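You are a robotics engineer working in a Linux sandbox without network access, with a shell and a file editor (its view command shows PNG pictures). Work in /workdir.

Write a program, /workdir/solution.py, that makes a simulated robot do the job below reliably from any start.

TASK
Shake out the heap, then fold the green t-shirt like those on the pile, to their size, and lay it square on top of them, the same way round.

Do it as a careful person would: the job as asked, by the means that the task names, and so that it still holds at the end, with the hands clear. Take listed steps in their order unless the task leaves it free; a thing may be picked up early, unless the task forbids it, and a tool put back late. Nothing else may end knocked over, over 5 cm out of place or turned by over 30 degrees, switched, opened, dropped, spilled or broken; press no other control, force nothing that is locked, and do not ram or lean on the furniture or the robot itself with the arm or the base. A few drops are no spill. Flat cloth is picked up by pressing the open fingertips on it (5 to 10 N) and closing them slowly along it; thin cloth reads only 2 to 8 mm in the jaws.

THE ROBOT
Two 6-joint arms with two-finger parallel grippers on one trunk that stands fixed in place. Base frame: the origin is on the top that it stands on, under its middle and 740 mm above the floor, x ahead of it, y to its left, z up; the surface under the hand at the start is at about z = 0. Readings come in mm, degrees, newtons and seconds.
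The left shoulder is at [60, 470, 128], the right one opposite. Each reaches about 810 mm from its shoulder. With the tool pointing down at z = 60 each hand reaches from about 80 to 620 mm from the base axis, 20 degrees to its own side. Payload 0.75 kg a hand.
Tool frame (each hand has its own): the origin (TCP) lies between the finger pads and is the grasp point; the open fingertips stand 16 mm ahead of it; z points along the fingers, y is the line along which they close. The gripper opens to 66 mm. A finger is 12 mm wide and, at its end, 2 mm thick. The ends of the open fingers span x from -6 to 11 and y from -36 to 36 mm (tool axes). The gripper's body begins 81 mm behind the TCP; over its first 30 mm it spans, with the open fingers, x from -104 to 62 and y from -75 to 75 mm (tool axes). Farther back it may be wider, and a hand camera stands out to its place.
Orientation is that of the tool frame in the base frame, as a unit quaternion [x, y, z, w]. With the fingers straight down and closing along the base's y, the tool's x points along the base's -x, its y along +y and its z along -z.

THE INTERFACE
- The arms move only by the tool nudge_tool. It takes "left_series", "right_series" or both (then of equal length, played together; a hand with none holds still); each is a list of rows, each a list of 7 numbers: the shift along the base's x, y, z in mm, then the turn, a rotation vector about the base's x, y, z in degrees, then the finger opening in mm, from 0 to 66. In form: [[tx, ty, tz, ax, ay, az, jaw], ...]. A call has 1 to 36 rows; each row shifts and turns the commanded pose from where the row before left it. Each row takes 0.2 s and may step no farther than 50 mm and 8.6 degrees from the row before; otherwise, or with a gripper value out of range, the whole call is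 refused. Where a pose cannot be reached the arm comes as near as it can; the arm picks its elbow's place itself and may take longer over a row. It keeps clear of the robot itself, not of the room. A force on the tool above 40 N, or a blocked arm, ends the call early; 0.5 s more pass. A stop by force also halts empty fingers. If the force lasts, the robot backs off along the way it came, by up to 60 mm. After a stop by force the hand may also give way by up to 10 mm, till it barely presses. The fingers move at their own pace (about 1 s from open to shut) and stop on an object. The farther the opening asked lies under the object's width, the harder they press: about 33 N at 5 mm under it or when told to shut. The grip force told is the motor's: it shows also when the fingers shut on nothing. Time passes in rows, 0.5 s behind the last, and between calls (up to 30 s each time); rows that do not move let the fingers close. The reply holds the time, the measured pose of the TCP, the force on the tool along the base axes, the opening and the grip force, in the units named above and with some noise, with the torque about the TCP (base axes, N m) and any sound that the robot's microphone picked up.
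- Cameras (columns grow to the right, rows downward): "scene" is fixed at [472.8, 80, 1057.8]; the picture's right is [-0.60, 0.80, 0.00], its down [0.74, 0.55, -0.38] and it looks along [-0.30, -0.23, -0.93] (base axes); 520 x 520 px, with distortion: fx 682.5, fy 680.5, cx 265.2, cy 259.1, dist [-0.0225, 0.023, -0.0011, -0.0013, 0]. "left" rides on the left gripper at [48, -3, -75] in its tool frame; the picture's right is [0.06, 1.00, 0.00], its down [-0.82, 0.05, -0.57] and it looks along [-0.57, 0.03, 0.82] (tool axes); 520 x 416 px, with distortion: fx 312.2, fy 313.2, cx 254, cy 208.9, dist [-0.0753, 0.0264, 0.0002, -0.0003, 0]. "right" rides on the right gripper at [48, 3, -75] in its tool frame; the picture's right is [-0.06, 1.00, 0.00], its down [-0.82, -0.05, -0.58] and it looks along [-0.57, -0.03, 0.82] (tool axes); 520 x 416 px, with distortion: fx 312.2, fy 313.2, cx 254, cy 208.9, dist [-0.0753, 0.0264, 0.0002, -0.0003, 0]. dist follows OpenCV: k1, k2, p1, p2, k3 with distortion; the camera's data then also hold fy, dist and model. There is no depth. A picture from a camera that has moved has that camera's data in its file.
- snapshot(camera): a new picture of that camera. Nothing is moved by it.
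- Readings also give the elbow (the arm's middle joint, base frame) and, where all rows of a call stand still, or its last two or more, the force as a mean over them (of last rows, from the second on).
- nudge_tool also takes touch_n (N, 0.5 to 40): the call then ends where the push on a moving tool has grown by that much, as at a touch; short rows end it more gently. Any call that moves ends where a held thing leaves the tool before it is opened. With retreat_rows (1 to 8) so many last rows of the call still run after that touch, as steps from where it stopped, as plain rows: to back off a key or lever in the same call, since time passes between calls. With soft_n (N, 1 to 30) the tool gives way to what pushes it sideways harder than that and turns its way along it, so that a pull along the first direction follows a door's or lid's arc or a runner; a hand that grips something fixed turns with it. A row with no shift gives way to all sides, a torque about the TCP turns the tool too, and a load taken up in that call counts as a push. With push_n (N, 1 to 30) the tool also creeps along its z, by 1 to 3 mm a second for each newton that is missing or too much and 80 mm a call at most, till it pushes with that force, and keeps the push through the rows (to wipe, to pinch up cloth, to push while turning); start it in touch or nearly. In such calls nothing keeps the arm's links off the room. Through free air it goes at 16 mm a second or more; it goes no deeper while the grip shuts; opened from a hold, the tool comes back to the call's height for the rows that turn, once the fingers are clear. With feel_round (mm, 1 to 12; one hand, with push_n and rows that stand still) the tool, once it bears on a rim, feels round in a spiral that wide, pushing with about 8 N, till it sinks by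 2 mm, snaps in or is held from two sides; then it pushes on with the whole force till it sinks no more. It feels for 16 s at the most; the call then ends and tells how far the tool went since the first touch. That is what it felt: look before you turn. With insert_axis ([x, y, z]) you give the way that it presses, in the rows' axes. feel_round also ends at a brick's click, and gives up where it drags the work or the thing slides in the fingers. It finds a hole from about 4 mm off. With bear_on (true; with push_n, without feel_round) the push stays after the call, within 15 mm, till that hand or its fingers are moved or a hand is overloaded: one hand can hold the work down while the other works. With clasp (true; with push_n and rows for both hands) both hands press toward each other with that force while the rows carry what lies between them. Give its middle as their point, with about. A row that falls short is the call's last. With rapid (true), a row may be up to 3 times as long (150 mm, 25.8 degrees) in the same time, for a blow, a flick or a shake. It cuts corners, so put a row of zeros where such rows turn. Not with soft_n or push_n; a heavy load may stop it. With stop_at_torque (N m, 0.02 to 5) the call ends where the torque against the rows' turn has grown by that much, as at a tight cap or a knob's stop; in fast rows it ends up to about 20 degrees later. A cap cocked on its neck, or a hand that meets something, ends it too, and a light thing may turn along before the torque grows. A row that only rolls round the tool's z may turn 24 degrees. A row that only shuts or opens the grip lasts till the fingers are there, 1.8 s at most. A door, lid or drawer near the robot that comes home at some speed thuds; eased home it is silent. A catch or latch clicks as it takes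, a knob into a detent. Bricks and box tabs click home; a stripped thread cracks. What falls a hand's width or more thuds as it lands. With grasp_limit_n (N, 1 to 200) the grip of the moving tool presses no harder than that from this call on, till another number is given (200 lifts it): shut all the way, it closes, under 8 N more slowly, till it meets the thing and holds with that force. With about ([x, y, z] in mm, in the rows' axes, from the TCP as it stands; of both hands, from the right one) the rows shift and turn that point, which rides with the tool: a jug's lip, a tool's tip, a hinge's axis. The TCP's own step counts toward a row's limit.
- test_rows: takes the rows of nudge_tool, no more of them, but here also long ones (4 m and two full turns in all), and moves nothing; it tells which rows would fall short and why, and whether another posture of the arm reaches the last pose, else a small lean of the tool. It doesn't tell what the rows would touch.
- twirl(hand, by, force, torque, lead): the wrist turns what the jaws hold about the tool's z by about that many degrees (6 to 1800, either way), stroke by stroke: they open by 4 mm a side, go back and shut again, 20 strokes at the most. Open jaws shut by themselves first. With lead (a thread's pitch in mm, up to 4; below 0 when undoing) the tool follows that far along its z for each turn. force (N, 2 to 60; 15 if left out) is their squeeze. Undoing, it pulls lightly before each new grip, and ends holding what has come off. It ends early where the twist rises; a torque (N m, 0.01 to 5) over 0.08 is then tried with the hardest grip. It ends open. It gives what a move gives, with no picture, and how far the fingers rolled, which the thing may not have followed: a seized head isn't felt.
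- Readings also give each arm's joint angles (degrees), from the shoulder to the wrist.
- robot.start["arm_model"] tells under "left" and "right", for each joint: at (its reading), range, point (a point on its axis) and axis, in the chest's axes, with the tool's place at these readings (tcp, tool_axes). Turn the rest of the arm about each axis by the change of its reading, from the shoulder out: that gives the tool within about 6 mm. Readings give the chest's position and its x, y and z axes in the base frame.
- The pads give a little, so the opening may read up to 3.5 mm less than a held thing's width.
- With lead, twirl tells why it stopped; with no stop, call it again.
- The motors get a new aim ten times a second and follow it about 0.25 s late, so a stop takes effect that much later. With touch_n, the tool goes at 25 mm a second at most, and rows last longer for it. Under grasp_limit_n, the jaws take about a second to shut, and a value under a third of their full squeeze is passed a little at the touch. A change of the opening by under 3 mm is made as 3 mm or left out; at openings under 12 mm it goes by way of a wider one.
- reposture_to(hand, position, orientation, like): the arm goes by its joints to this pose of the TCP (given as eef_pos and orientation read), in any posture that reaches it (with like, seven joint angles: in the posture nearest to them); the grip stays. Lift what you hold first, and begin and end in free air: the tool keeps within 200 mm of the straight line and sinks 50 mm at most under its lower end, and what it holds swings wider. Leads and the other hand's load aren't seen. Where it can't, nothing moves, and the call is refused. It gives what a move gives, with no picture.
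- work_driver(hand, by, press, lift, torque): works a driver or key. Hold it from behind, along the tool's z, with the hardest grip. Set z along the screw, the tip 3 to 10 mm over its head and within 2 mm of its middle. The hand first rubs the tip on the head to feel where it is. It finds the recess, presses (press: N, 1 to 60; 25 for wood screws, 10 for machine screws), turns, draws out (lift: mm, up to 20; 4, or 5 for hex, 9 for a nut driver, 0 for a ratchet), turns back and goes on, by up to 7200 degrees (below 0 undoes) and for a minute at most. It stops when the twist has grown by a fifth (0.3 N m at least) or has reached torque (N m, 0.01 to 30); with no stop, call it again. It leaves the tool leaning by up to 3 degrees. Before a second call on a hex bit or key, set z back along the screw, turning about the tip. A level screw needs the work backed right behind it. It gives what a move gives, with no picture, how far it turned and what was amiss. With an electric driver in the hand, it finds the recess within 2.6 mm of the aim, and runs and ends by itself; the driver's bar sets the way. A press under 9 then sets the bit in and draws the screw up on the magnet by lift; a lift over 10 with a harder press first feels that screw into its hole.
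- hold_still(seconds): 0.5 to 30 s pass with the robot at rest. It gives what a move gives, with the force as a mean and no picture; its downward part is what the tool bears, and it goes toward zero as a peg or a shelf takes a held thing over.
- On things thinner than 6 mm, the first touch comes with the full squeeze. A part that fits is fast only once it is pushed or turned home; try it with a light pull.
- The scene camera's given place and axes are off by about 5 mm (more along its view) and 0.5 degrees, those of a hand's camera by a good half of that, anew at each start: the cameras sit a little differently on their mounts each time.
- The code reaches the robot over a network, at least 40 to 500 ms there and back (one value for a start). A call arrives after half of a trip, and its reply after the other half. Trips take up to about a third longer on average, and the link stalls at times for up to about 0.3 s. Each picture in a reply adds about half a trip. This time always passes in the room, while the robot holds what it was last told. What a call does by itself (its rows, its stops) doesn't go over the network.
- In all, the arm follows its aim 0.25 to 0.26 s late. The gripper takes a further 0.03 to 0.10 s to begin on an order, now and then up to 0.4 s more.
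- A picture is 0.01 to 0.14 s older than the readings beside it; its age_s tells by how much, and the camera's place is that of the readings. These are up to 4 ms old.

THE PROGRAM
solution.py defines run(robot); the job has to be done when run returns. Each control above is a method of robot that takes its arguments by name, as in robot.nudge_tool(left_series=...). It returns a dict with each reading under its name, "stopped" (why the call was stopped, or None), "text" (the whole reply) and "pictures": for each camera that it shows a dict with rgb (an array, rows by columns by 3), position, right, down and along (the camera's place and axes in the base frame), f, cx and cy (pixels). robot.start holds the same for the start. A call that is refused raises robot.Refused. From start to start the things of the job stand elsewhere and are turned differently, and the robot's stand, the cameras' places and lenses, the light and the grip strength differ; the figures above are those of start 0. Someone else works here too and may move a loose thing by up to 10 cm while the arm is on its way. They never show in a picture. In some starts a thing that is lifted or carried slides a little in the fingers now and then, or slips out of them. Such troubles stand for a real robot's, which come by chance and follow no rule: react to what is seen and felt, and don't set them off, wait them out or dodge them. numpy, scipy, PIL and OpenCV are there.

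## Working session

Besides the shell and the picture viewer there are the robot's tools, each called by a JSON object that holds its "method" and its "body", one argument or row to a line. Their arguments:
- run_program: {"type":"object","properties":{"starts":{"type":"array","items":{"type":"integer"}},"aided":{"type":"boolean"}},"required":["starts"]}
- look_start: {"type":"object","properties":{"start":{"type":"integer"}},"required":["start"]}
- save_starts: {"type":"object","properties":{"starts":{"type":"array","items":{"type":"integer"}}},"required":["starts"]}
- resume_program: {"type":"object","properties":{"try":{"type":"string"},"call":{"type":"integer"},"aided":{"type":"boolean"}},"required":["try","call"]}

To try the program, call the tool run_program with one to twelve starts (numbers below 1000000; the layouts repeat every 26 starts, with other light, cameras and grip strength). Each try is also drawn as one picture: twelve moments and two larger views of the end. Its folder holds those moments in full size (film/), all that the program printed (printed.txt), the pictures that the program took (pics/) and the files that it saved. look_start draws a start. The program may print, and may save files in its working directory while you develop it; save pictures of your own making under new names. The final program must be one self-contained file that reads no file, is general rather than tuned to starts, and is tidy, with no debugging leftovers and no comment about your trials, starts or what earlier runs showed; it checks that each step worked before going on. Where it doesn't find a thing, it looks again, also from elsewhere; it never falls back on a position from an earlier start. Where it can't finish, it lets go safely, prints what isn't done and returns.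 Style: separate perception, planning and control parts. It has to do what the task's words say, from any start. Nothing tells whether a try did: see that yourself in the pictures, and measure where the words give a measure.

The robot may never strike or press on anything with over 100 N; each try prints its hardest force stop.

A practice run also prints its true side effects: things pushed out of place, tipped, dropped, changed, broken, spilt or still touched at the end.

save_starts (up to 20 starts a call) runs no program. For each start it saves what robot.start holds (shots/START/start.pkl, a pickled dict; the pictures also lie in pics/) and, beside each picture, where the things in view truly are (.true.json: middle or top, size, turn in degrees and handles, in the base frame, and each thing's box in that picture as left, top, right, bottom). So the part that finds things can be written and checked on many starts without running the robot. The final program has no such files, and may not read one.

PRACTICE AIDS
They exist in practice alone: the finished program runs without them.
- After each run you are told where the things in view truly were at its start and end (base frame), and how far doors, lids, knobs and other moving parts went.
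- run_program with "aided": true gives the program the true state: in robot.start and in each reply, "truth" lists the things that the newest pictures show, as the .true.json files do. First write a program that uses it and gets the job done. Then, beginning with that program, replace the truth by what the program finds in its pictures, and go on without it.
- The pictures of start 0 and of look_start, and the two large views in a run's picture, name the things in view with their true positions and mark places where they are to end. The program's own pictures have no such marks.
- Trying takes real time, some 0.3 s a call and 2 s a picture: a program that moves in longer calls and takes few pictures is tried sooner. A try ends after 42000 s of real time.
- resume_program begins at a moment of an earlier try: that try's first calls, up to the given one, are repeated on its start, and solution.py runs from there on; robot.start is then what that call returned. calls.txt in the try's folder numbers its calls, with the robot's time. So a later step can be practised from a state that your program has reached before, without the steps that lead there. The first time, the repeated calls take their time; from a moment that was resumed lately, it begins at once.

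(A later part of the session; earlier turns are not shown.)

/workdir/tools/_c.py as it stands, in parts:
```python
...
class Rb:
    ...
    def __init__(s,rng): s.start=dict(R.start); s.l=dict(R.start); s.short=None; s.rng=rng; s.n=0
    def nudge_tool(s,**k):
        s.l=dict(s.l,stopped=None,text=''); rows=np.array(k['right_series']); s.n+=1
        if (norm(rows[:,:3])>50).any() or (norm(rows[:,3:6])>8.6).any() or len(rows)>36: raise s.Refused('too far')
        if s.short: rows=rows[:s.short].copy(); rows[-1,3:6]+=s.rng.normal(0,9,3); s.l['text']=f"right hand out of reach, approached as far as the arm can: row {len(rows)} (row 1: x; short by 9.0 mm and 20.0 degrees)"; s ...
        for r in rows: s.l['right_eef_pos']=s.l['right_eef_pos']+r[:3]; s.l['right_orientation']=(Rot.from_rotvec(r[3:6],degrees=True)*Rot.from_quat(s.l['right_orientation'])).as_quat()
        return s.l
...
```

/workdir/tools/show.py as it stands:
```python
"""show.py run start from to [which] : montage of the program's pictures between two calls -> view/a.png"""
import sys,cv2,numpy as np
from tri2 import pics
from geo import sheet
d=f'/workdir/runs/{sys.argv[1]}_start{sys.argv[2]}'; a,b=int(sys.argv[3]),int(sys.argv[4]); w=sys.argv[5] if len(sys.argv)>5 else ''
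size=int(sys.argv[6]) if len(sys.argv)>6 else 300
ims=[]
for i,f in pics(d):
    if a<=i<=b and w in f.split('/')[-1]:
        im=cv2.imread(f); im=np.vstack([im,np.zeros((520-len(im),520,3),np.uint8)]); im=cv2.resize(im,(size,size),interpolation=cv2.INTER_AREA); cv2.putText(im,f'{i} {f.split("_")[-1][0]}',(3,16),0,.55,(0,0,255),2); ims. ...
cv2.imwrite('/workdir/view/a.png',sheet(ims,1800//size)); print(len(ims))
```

View /workdir/view/b.png

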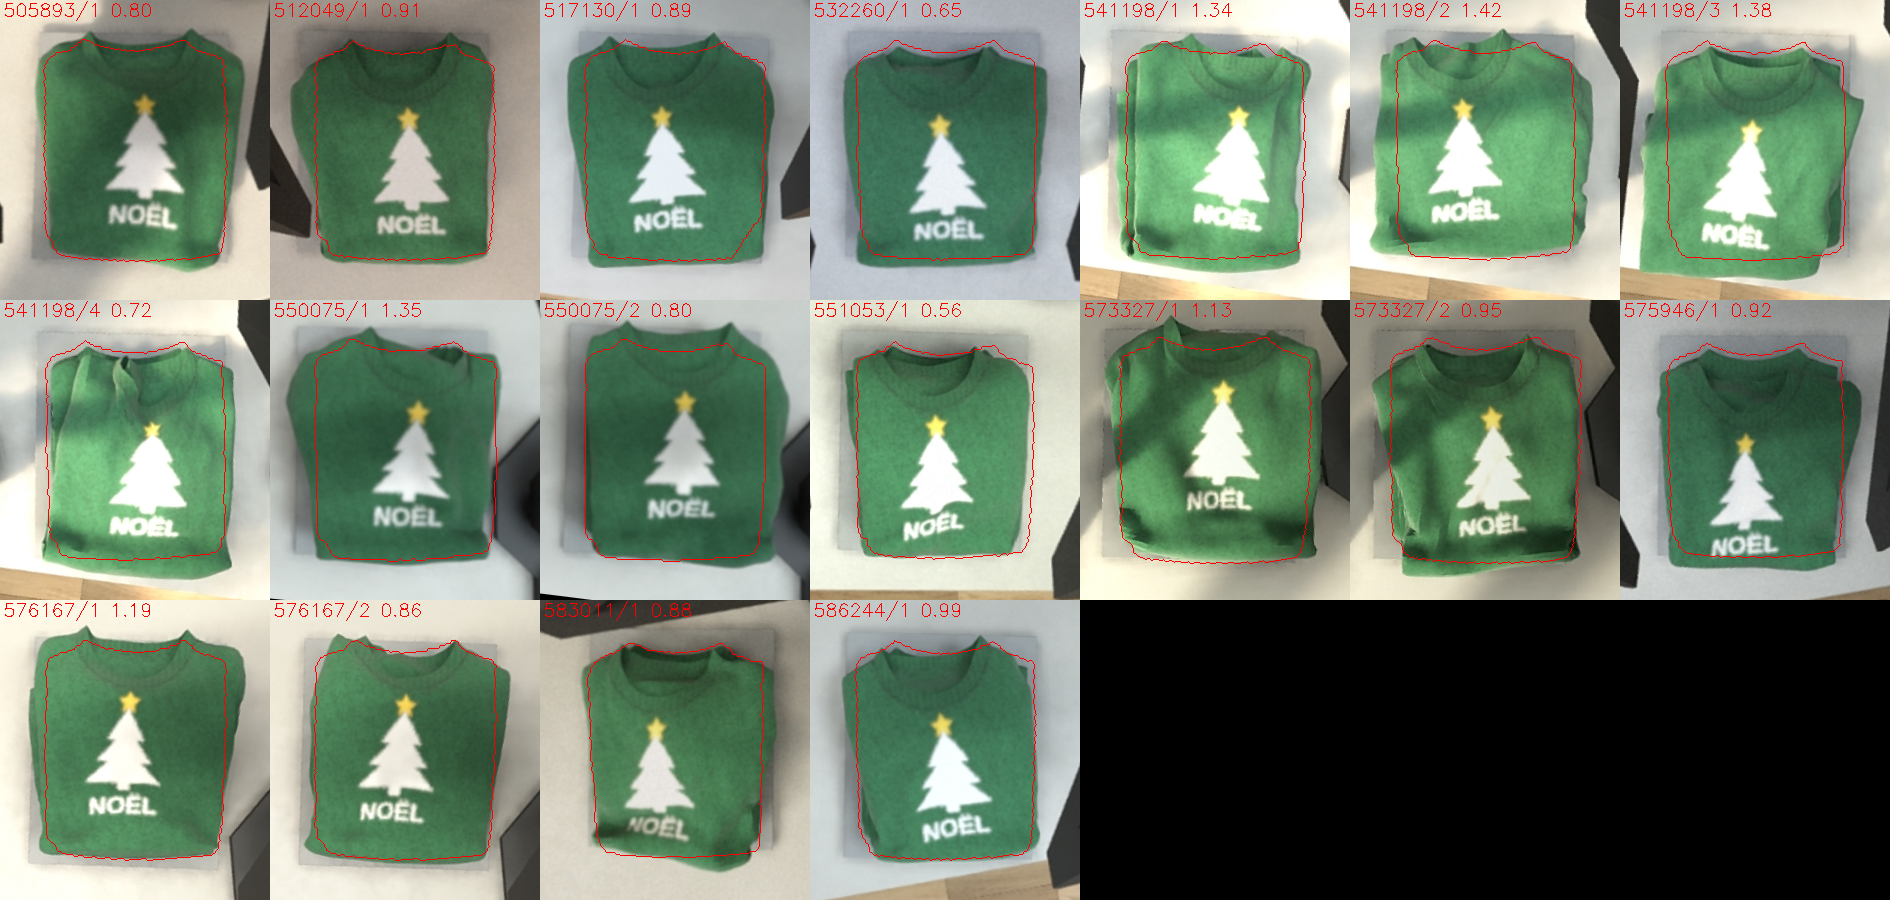

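```bash
cd /workdir/tools; export OMP_NUM_THREADS=1; python3 show.py 043 586244 110 600 '' 300; sed -n 112,176p ../runs/043_start586244/calls.txt | sed 's/nudge_tool//; s/ s / /' | tr '\n' ';'
```

```text
11
112 212.6 ;113 213.4 ;114 214.2 ;115 215.0 ;116 215.8 ;117 216.8 ;118 217.6 ;119 218.7 ;120 219.7 ;121 220.5 ;122 221.5 ;123 223.6 ;124 228.1 ;125 228.2 snapshot;126 234.1 ;127 234.2 snapshot;128 240.1 ;129 240.2 snapshot;130 247.5 ;131 248.5 ;132 249.7 ;133 250.5 ;134 251.5 ;135 253.1 ;136 254.3 ;137 255.8 ;138 256.6 ;139 257.7 ;140 263.3 ;141 264.5 ;142 265.9 ;143 266.7 ;144 267.7 ;145 268.9 ;146 270.1 ;147 271.5 ;148 272.4 ;149 273.4 ;150 279.0 ;151 281.0 ;152 282.2 ;153 286.3 ;154 286.4 snapshot;155 290.5 ;156 290.6 snapshot;157 294.8 ;158 294.8 snapshot;159 300.2 ;160 300.3 snapshot;161 305.7 ;162 305.8 snapshot;163 310.8 ;164 310.9 snapshot;165 313.4 ;166 313.5 snapshot;167 317.4 ;168 318.6 ;169 319.8 ;170 320.6 ;171 321.6 ;172 325.2 ;173 326.6 ;174 330.4 ;175 330.5 snapshot;176 336.6 ;
```

View /workdir/view/a.png

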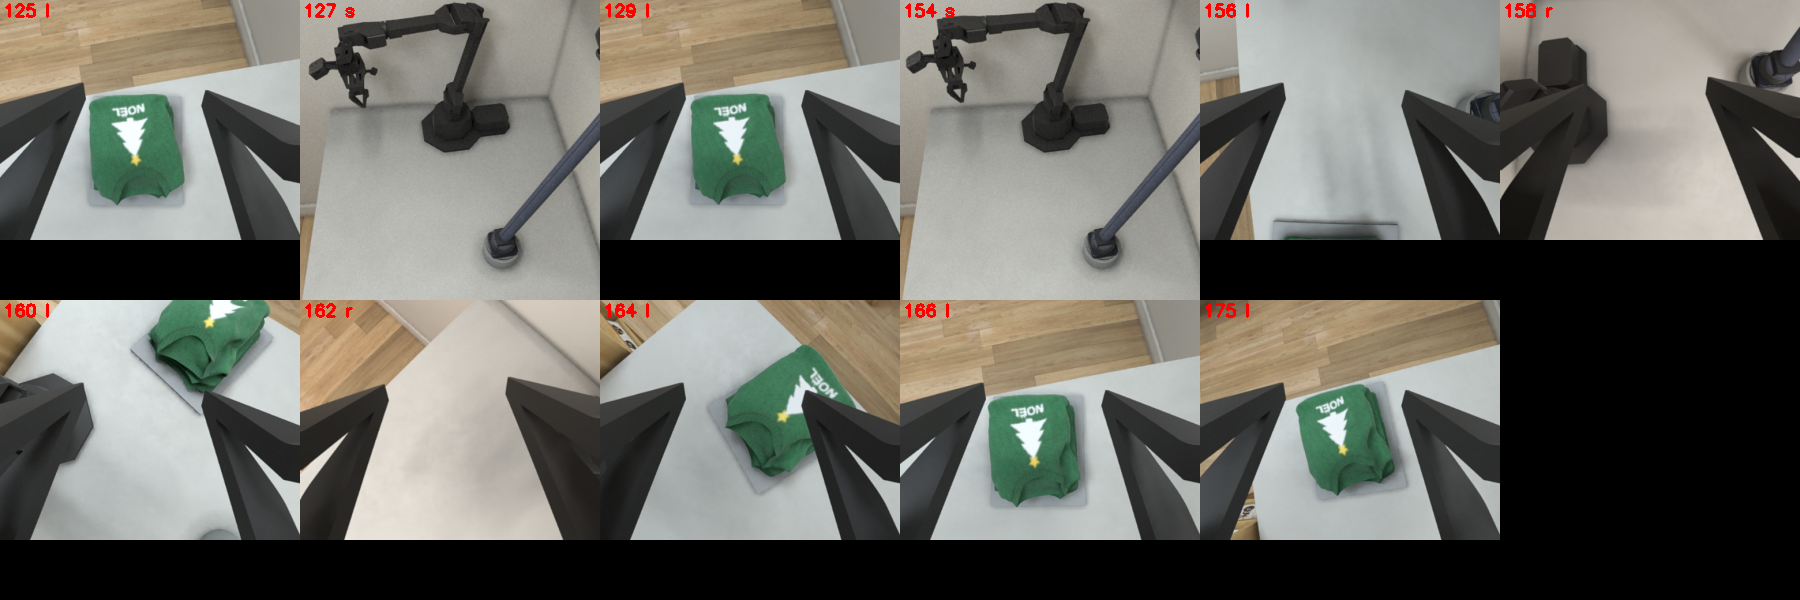

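```bash
cd /workdir; wc -l src/*.py solution.py; cat src/e_task.py
```

```text
   105 src/a_base.py
   396 src/b_see.py
   372 src/c_plan.py
   189 src/c_ways.py
   215 src/d_move.py
   138 src/dev.py
   519 src/e_task.py
  1796 solution.py
  3730 total

# ----------------------------------------------------------------------------- looking

def ring(centre, radius, height):
    return at(centre + np.vstack([share * radius * direction(np.arange(0, 360, 22.5)) for share in (1, 0.6)]), height)


@dataclass
class Sighting:
    """The top of the pile as one hand saw it from above."""

    hand: str
    pose: np.ndarray
    top: Cloth
    box: Box


class Eyes:
    """Finds the pile and the shirt, moving a hand's camera where the scene camera does not suffice."""

    LOOKOUTS = [(300, 270), (300, -270), (130, 250), (130, -250), (300, 0)]

    def __init__(self, hands, planner):
        self.hands, self.planner = hands, planner
        self.offsets = {hand: [] for hand in HANDS}
        self.sighting = None

    def from_above(self, points):
        """Brings a hand's camera over these points; returns that hand."""
        views = {hand: self.planner.viewpoint(hand, points) for hand in HANDS}
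        for hand in sorted((hand for hand in HANDS if views[hand][0] < FORBIDDEN), key=lambda hand: views[hand][0]):
            with suppress(Setback):
                self.hands.rest(**{hand: views[hand][1]})
                return hand
        raise Setback("no hand can look there")

    def likely_piles(self):
        """Places where the pile may be: where it was last, then wherever green cloth with a print shows."""
        def pictures():
            self.hands.rest()
            yield from map(self.hands.camera, ("scene",) + HANDS)
            for place in self.LOOKOUTS:
                yield self.hands.camera(self.from_above(ring(np.array(place), 130, PILE_TOP)))

        if self.planner.pile is not None:
            yield at(self.planner.pile.grid(30), PILE_TOP)
        for camera in pictures():
            for cloth in printed_things(camera, PILE_TOP):
                yield ring(cloth.centre, 130, PILE_TOP)

    def sight_pile(self, points):
        """The best of a few looks at the pile from above these points; None if it is not there."""
        best, fewest = None, 300
        for attempt in range(4):
            hand, middle = self.from_above(points), points.mean(0)[:2]
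            found = printed_things(self.hands.camera(hand), PILE_TOP - 12)
            top = min(found, key=lambda cloth: norm(cloth.centre - middle), default=None)
            if top is None:
                break
            points = ring(top.centre, 140, PILE_TOP)
            if top.star is not None:
                box = Box(top.outline, heading(top.upward()))
                faults = len(top.hidden) + 3 * max(0, norm(box.origin - middle) - 35)
                if faults < fewest and area(top.mask) > 0.75 * box.size.prod() and box.size.max() < 300:
                    best, fewest = Sighting(hand, self.hands.aim[hand], top, box), faults
                points = at(box.grid(20 + 10 * attempt), PILE_TOP)
            if fewest < 20:
                break
        return best

    def star_under(self, hand, place):
        """Where a hand finds the star on the pile from close above this place; None if it cannot."""
        for _ in range(3):
            cost, pose = self.planner.hover(hand, at(place, PILE_TOP))
            if cost >= FORBIDDEN:
                break
            self.hands.rest(**{hand: pose})
            view = TopView(self.hands.camera(hand), PILE_TOP)
            expected, place = place, find_star(view, view.seen & (norm(MAP_POINTS - place) < 90))
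            if place is None or norm(place - expected) < 20:
                return place
        return None

    def find_pile(self):
        """The pile's box. As every camera is a little off, it is placed by the mean of those that see its print."""
        for sighting in filter(None, map(self.sight_pile, self.likely_piles())):
            box, stars, turn = sighting.box, [], 0
            self.planner.pile = box
            for hand in HANDS[::1 if box.origin[1] > 0 else -1]:
                with suppress(Setback):
                    star = self.star_under(hand, stars[0] if stars else sighting.top.star)
                    stars += [] if star is None else [star]
            self.hands.rest()
            for top in printed_things(self.hands.camera("scene"), PILE_TOP):
                if top.star is not None and norm(top.star - sighting.top.star) < 70:
                    stars.append(top.star)
                    whole = Box(top.outline, box.angle)
                    if len(top.hidden) < 100 and abs(whole.size - box.size).max() < 20:
                        turn = 0.8 * (whole.angle - box.angle)
            if stars:
                self.sighting = sighting
                return box.moved(np.mean(stars, 0) - sighting.top.star, turn)
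        raise Setback("the pile was not found")

    def top_of_pile(self):
        """What lies on the pile now, seen from where the bare pile was last seen."""
        hand, box = self.sighting.hand, self.sighting.box
        self.hands.rest(**{hand: self.sighting.pose})
        found = list(green_things(TopView(self.hands.camera(hand), PILE_TOP + 15), 12000))
        if not found:
            raise Setback("the pile is not where it was seen")
        return min(found, key=lambda cloth: norm(cloth.centre - box.origin))

    def table_view(self, camera, height):
        """A top view with the pile blanked out."""
        view, corners = TopView(camera, height), self.planner.pile.corners(PILE_MARGIN)
        eye, level, top = camera.position[:2], camera.position[2], PILE_TOP + 45 * camera.on_hand
        shadow = np.vstack([corners, eye + (corners - eye) * (level - height) / (level - top)])
        blank = region_of(cv2.convexHull(shadow.astype(np.float32))[:, 0])
        view.green &= ~blank
        view.seen &= ~blank
        return view

    def find_shirt(self, height, search=True):
        """The shirt as it lies on the table; None if it is not there. A search goes on with the hands' cameras."""
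        self.hands.rest()
        view, pile = self.table_view(self.hands.camera("scene"), height), self.planner.pile
        for extra_looks, place in enumerate(self.LOOKOUTS[::-1] + [None]):
            found = regions(view.green, 9000)
            if found:
                shirt = Cloth(view, found[0])
                hidden = shirt.hidden[(abs(pile.local(shirt.hidden)) > pile.size / 2 + 22).any(1)]
                if len(hidden) < 40 or extra_looks >= 3:
                    return shirt
                place = hidden[np.argmin(norm(hidden - hidden.mean(0)))]
            elif place is None or not search:
                return None
            with suppress(Setback):
                hand = self.from_above(ring(np.array(place), 110, height))
                camera = self.hands.camera(hand)
                register(camera, self.hands.pose(hand)[:3], view, place)
                view.fill_from(self.table_view(camera, height))

    def usual_offset(self, hand):
        """Where the scene camera has things, less where this hand has found them so far."""
        return np.median(self.offsets[hand][-3:], axis=0) if self.offsets[hand] else np.zeros(2)

    def offset(self, hand, view, focus):
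        """Where the view has the cloth under this hand, less where the hand finds it."""
        offset, agreement = local_offset(self.hands.camera(hand), view, focus, self.usual_offset(hand))
        if agreement > 0.55:
            self.offsets[hand].append(offset)
            return offset
        now = self.table_view(self.hands.camera("scene"), view.height)
        if area(now.green & view.seen & ~grow(view.green, 8)) > 600:
            raise Setback("the cloth is not where it was seen")
        return self.usual_offset(hand)


# ----------------------------------------------------------------------------- the job

ATTEMPTS, SPREAD_STEPS = 16, 60
# The flaw that is put up with at each stacking: at first with a margin for errors of measuring, at last whatever comes.
ACCEPTED_FLAWS = 0.94, 0.96, 1, 1, 1, 1.15, 1.3
# How much higher the spreading stroke goes and how far past its end: tried in turn until the shoulders lie free.
LAY_STROKES = (-16, 0.45), (-24, 0.7), (-20, 0.3), (-30, 1), (-16, 0.45)
TRIAL_SPAN, TRIAL_STRAIN, LOOSE_GRIPS = 260, 24, (12, 6, 3)
TUCK_STRIDES, STACK_STRIDES = (1, 1), (1, 2, 3, 3, 2, 1, 1, 1, 1)
DRIFT = -7.0, -3.0       # how far off its aim the shirt tends to come to lie on the pile
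TURN_LAG = 2             # and how far it tends to fall short of its turn
EASY_COST = 150          # above this, the pile is better slid nearer for the stacking
PUSH_JAW, GLIDE = 50, 1  # the opening for that, and the force on the table


def stages(ways, which):
    return {hand: way[which] for hand, way in ways.items()}


class Job:
    def __init__(self, robot):
        self.planner = Planner(robot.start)
        self.hands = Hands(robot, self.planner)
        self.eyes = Eyes(self.hands, self.planner)
        self.lifted = False           # whether the shirt has left the heap that it was found in
        self.stacked = False          # whether it was last let go on the pile
        self.lays = 0                 # how often it was laid anew by its sleeves since it was last tangled
        self.pile_home = None         # where the pile belongs and how it looked there, while it is slid aside
        self.drift = np.array(DRIFT)  # how far off its aim the shirt comes to lie on the pile

    @property
    def pile_side(self):
        return int(np.sign(self.planner.pile.origin[1]))

    @property
    def pile_hand(self):
        return HANDS[self.pile_side < 0]

    @property
    def strip_width(self):
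        return min(self.planner.pile.size[1], WIDEST_STRIP)

    @property
    def stacking_aim(self):
        return self.planner.pile.moved(-self.drift, -TURN_LAG * self.pile_side)

    def room(self, x):
        """How far the table is free toward the pile's side, at this distance ahead."""
        points = self.planner.pile.grid(count=25)
        return np.min(self.pile_side * points[:, 1] + np.maximum(abs(points[:, 0] - x) - 70, 0))

    def take(self, view, alternatives, anchored=False):
        """Pinches the cloth by the cheapest of some holds; returns the hands' poses from there on.

        The ways follow the cloth as the hands find it; anchored ones keep their planned ends.
        """
        ways, holds = self.planner.cheapest(alternatives)
        self.hands.rest(**stages(ways, 0))
        self.hands.move({hand: shifted(way[1], -self.eyes.usual_offset(hand)) for hand, way in ways.items()})
        for hand, way in ways.items() if view else ():
            share = np.clip(np.linspace(1.5, -1.5, len(way)), 0, 1)[:, None] if anchored else 1
            way[:, :2] -= share * self.eyes.offset(hand, view, way[1, :2])
        self.hands.pinch(stages(ways, 2), holds)
        self.lifted, self.stacked = True, False
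        for hand, way in ways.items():
            way[:, 2] += 0.8 * np.clip(self.hands.pose(hand)[2] - way[2, 2] - 1, -10, 10)
        return stages(ways, slice(3, None))

    def put(self, ways, strides=()):
        """Carries the cloth to the end of the ways and lets go; the last legs are steered, each in so many strides."""
        self.hands.carry(stages(ways, slice(-2 - len(strides))))
        for leg, count in enumerate(strides, -3 - len(strides)):
            for share in np.arange(1, count + 1) / count:
                self.hands.steer({hand: blend(way[leg], way[leg + 1], share) for hand, way in ways.items()})
        self.hands.let_go({hand: way[-2:] + self.hands.aim[hand] - way[-3] for hand, way in ways.items()})

    def shake_and_put(self, ways, count, shakes):
        """Carries the cloth up, shakes it, and lays it down along so many last points of its track."""
        self.hands.carry(stages(ways, slice(-count - 2)), step=44)
        self.hands.shake(shakes)
        self.put(stages(ways, slice(-count - 2, None)))

    def hang(self, shirt, grips, goal, hang):
        ways = self.take(shirt.view, plan_hang(grips, goal, hang), anchored=True)
        self.shake_and_put(ways, len(hang.way), hang.shakes)

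    # Shaking out

    def lanes(self, hand, grip):
        """Ways for one hand to lay the shirt out across the table, away from the pile."""
        x, side = 260, self.pile_side
        return [plan_drag(hand, replace(grip, price=grip.price + (540 - start - end) / 2),
                          np.array([x, side * start]), np.array([x, -side * end]))
                for end in (410, 220, 150) for start in (min(130, self.room(x) - 50), 40)]

    def drag_out(self, view, grips):
        alternatives = [lane for grip in grips for hand in HANDS for lane in self.lanes(hand, grip)]
        alternatives.sort(key=lambda holds: sum(hold.price for hold in holds.values()))
        self.shake_and_put(self.take(view, alternatives, anchored=True), len(DRAG_WAY) - 1, 2)

    def drag_by_corner(self, shirt, skip=0):
        """Lays the shirt out by a corner that sticks out, best one on the pile's side, where the last drag began."""
        def merit(tip):
            return norm(tip[0] - shirt.centre) + 60 * tip[1] + 0.3 * self.pile_side * tip[0][1]

        tips = sorted(shirt.tips() + [(point, 0) for point in shirt.diagonal()], key=merit, reverse=True)
        tips = tips[skip % len(tips):]
        grips = [replace(tip_grip(shirt, tip[0]), price=merit(tips[0]) - merit(tip)) for tip in tips[:6]]
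        self.drag_out(shirt.view, grips)

    def hang_by_corners(self, shirt, corners, hang=None):
        """Lays the shirt out from two corners, with what lay underneath on top; returns a frame on their line."""
        left, right = sorted(corners, key=lambda point: -point[1])
        hang = hang or line_hang(np.clip(norm(left - right) + 30, 200, DIAGONAL - 10))
        bulk_ahead = Frame(right, heading(left - right)).local(shirt.centre)[1] < -40
        x = 410 if bulk_ahead else np.interp(hang.span, (280, 450), (135, 170))
        y = self.pile_side * min(-40, self.room(x) - hang.span / 2 - 45, self.room(280) - 240)
        goal = Frame((x, y), 0 if bulk_ahead else 180)
        self.hang(shirt, [tip_grip(shirt, tip, 25) for tip in (left, right)], goal, hang)
        return goal

    def hang_by_sleeves(self, shirt, tips, upward, stroke=()):
        """Shakes the shirt by its sleeves and lays it down face up, with a stroke back that draws out its collar."""
        collar_ahead = wrap(heading(tips[0] - tips[1]) - heading(upward)) > 0
        x = 275 if collar_ahead else 225
        goal = Frame((x, self.pile_side * np.clip(self.room(x) - 262, -120, -60)), 0 if collar_ahead else 180)
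        self.hang(shirt, [tip_grip(shirt, tip) for tip in tips], goal, spread_hang(*stroke))

    def take_off_pile(self):
        """Draws the shirt off the pile, by a pinch toward where it juts out over that."""
        pile, box, bare = self.planner.pile, self.eyes.sighting.box, self.eyes.sighting.top.view
        top = self.eyes.top_of_pile()
        added = top.mask & top.view.green & bare.seen & ~grow(bare.green, 4)
        if area(added) < 1500 and not self.stacked:
            raise GiveUp("the shirt was not found")
        place = pile.world(np.clip(box.local(MAP_POINTS[added].mean(0)), -60, 60)) if added.any() else pile.origin
        self.drag_out(None, [Hold(at([place], PILE_TOP + 5), pile.angle, unit(pile.origin - place))])

    def untangle(self):
        """Steps that bring out both sleeves, face up, from any tangle; each is sent the shirt as it then lies.

        Laid out from its diagonal, the shirt is a triangle with a sleeve at its apex. If one end of
        that line was a bunch instead of a corner, the other end and the apex are the hem's corners.
        """
        shirt = yield
        while True:
            for _ in range(4):
                if shirt.length() < DIAGONAL - 45:
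                    self.drag_by_corner(shirt)
                    shirt = yield
            line = self.hang_by_corners(shirt, shirt.diagonal())
            shirt = yield
            if shirt.star is None and shirt.lies_open():
                line = self.hang_by_corners(shirt, shirt.triangle(line)[1:])
                shirt = yield
            apex, near, far = shirt.triangle(line)
            hem_ends = [end for end in (near, far) if abs(norm(end - apex) - HEM_WIDTH + 10) < 40]
            if shirt.star is not None or shirt.lies_open():
                length = np.clip(norm(far - apex) + 30, 200, 2 * SLEEVE_OUT + 5)
                self.hang_by_corners(shirt, (apex, far), line_hang(length))
            elif hem_ends:
                self.hang_by_corners(shirt, (apex, max(hem_ends, key=shirt.sharpness)), HEM_HANG)
            else:
                self.drag_by_corner(shirt)
            shirt = yield

    def spread(self):
        """Shakes the shirt out until it lies face up; returns it with frames on its hem and its chest."""
        setbacks, untangling = 0, None
        for _ in range(SPREAD_STEPS):
            shirt = self.eyes.find_shirt(4, search=not self.stacked)
            sleeves = shirt and shirt.sleeves()
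            try:
                if shirt is None:
                    self.take_off_pile()
                elif setbacks >= (2 if self.lifted else 3):
                    self.drag_by_corner(shirt, max(setbacks - 3, 0))
                elif not self.lifted:
                    self.hang_by_sleeves(shirt, shirt.diagonal(), self.planner.pile.along)
                elif ends := shirt.ends():
                    return shirt, *ends
                elif sleeves and self.lays < len(LAY_STROKES):
                    self.lays, untangling = self.lays + 1, None
                    self.hang_by_sleeves(shirt, *sleeves, LAY_STROKES[self.lays - 1])
                else:
                    if untangling is None or shirt.tee():
                        self.lays, untangling = 0, self.untangle()
                        next(untangling)
                    untangling.send(shirt)
                setbacks = 0
            except Setback:
                setbacks, untangling = setbacks + 1, None
                self.recover()
        raise GiveUp("the shirt could not be spread out")

    def recover(self):
        """Lays out on the table whatever a hand still holds, and gets the hands clear."""
        holding = sorted(filter(self.hands.holds, HANDS), key=lambda hand: hand == self.pile_hand)
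        if holding and self.hands.aim[holding[0]][2] > PILE_TOP:
            hand = holding[0]
            with suppress(Setback):
                self.hands.get_clear([other for other in HANDS if other != hand])
                ways = self.planner.cheapest(self.lanes(hand, Hold(at([(260, 100 * SIDE[hand])], 150), 0, None)))[0]
                self.hands.rest(**stages(ways, -len(DRAG_WAY) - 2))
                self.shake_and_put(stages(ways, slice(-len(DRAG_WAY) - 2, None)), len(DRAG_WAY) - 1, 2)
        self.hands.get_clear()

    # Folding

    def fold_first_side(self, shirt, hem, chest):
        """Folds one side under, and lays the shirt across the table with its collar to the right."""
        half = self.strip_width / 2
        middle = np.mean([-STAR_ASIDE, chest.local(shirt.collar(chest.angle))[1, 1] + COLLAR_ASIDE])
        shoulder = shirt.end(chest, middle - half - SHOULDER_SPARE, 1)
        shoulder -= max(chest.local(shoulder)[0] - SHOULDER_AHEAD, 0) * chest.along
        grips = [line_grip(shirt.end(hem, -half - HEM_SPARE, -1), hem.along, HEM_DEEPER),
                 line_grip(shoulder, -chest.along)]
        side = self.pile_side
        goal = Frame((260 - 25 * side - half, side * min(-87 - 8 * side, self.room(260) - 240 + 12 * side)), 180)
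        near, far = sorted((grip.track[0, :2] for grip in grips), key=lambda point: point[0])
        pull = max(TRIAL_SPAN - norm(far - near), 0) * unit(far - near)
        hang = line_hang(SIDE_LENGTH - HEM_DEEPER)
        grips = [led(grip, pull * (grip.track[0, 0] > near[0])) for grip in grips]
        ways = self.take(shirt.view, plan_hang(grips, goal, hang), anchored=True)
        self.trial_pull(stages(ways, 0))
        self.shake_and_put(ways, len(hang.way), hang.shakes)

    def trial_pull(self, poses):
        """Draws hem and shoulder apart; if the cloth resists, the shoulder's pinch has caught a layer underneath."""
        pinches, slack = dict(self.hands.aim), self.hands.strain()
        self.hands.carry(poses)
        for force in LOOSE_GRIPS:
            if self.hands.strain() - slack > TRIAL_STRAIN:
                self.hands.loosen("right", force)
        if self.hands.strain() - slack > TRIAL_STRAIN:
            self.hands.move({hand: shifted(pose, 0.3 * (pinches[hand] - pose)[:2]) for hand, pose in poses.items()})
            self.hands.get_clear(["right"])
            raise Setback("the fingers caught a layer too many")

    def folded_so_far(self, height, least, most, fill):
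        """The shirt, if it lies straight across the table, face up and with a width between these."""
        shirt = self.eyes.find_shirt(height)
        if shirt is not None and shirt.star is not None and area(shirt.print) > 1800 and shirt.upward()[1] < -0.8:
            edge = shirt.long_edge(-90, -1)
            length, width = np.ptp(edge.local(shirt.outline), axis=0)
            if 385 < length < 465 and least < width < most and area(shirt.mask) > fill * length * width:
                return shirt, edge
        raise Setback("a side did not fold straight")

    def fold_second_side(self):
        """Tucks the other side under, along a line that weighs the shirt's middle against the strip's width."""
        shirt, edge = self.folded_so_far(6, 270, 365, 0.68)
        corner = edge.local(shirt.extreme(unit(edge.across - 1.3 * edge.along)))[1]
        collar = shirt.collar(edge.angle)
        neck = edge.local(collar)[:, 1].mean() if collar else edge.local(shirt.star)[1] - STAR_ASIDE

        def grip(middle, spare, way, deeper):
            half = self.strip_width / 2 + spare
            line = 0.6 * (middle + half) + 0.4 * 2 * half + TUCK_SPARE
            return line_grip(shirt.end(edge, line, way), -way * edge.along, deeper)

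        grips = [grip(corner - HEM_WIDTH / 2, HEM_SPARE, -1, TUCK_DEEPER), grip(neck, SHOULDER_SPARE, 1, 0)]
        self.put(self.take(shirt.view, plan_tuck(grips, edge.across)), TUCK_STRIDES)

    # Stacking

    def push_pile(self, distance, turn):
        hand, pile = self.pile_hand, self.planner.pile
        ways = self.planner.for_pushing().cheapest(plan_push(hand, pile, distance, turn))[0]
        self.hands.rest(**stages(ways, 0))
        self.hands.move(stages(ways, 1))
        way = ways[hand][2:]
        self.hands.touch({hand: way[0]}, {hand: PUSH_JAW})
        self.pile_home = self.pile_home or (pile, self.eyes.sighting)
        self.hands.move({hand: way[:-2] + self.hands.aim[hand] - way[0]}, step=7, push_n=GLIDE)
        self.planner.pile = slid(pile, distance, turn)
        self.hands.ease([hand])
        self.hands.move({hand: np.vstack([way[-2:], shifted(way[-1], (0, 0, 50))])})

    def push_needed(self, fold):
        """How the pile has to slide and turn for the hand from the other side to reach over it."""
        pile = self.planner.pile
        way = -self.pile_side * np.sign(pile.across[1])
        most = np.clip(way * wrap(pile.angle - 180 * (pile.along[0] < 0)) + 14, 0, 28)
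        limits = (EASY_COST, FORBIDDEN) if pile.corners()[:, 0].min() > 120 else (FORBIDDEN,)
        try:
            for limit, distance in itertools.product(limits, [0, *range(30, 166, 15)]):
                turn = -way * min(0.3 * distance, most)
                self.planner.pile = slid(pile, way * max(distance - 22, 0), turn)
                if limit == FORBIDDEN or self.room(280) > 105:
                    with suppress(Setback):
                        self.planner.cheapest(plan_stacking(*fold, self.stacking_aim), limit)
                        return way * distance, turn
        finally:
            self.planner.pile = pile
        self.drift[:] = DRIFT
        raise Setback("the pile is out of reach")

    def stack(self):
        for _ in range(4):
            self.planner.pile = pile = self.eyes.find_pile()
            strip = self.folded_so_far(10, self.strip_width - 25, self.strip_width + 28, 0.77)[0]
            fold = cross_fold(strip, pile)
            distance, turn = self.push_needed(fold)
            if not distance:
                plan = plan_stacking(*fold, self.stacking_aim)
                self.put(self.take(strip.view, plan, anchored=True), STACK_STRIDES)
                self.stacked = True
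                return
            self.push_pile(distance, turn)
        raise GiveUp("the pile could not be brought within reach")

    def check_pile(self, accepted_flaw):
        sighting, pile = self.eyes.sighting, self.planner.pile
        fit = Fit(self.eyes.top_of_pile(), sighting.box, sighting.top)
        self.drift += fit.shift @ pile.axes
        if fit.flaw > accepted_flaw:
            raise Setback("the shirt does not lie neatly on the pile")
        if norm(pile.world(fit.outline) - self.planner.arms[self.pile_hand].shoulder[:2]).min() < ARM_FOOT[0][0] + 5:
            raise Setback("the shirt leans on the foot of an arm")
        if fit.flaw > 1:
            raise GiveUp("the shirt lies on the pile, but not as neatly as it should")

    def restore_pile(self):
        """Slides the pile back to where it was found, and checks that from where it was seen then."""
        if self.pile_home is None:
            return
        home, self.eyes.sighting = self.pile_home
        for _ in range(3):
            pile = self.planner.pile
            self.push_pile(pile.local(home.origin)[1], wrap(home.angle - pile.angle))
            astray = Box(self.eyes.top_of_pile().outline, 0).origin - self.eyes.sighting.box.origin
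            self.planner.pile = home.moved(astray)
            if abs(astray @ home.across) < 32:
                return
        raise GiveUp("the pile is not back in its place")

    def do(self):
        self.hands.get_clear()
        self.planner.pile = self.eyes.find_pile()
        flaws = iter(ACCEPTED_FLAWS)
        for spare_attempts in reversed(range(ATTEMPTS)):
            try:
                self.fold_first_side(*self.spread())
                self.fold_second_side()
                self.stack()
                return self.check_pile(next(flaws, np.inf) if spare_attempts > 1 else np.inf)
            except Setback as setback:
                print("Starting over:", setback)
                self.recover()
        raise GiveUp("the shirt does not lie neatly folded on the pile")


def run(robot):
    job = Job(robot)
    for step in (job.do, job.hands.get_clear, job.restore_pile, job.hands.get_clear, job.hands.rest):
        try:
            step()
        except (GiveUp, Setback, robot.Refused) as reason:
            print("Not done:", reason)
```

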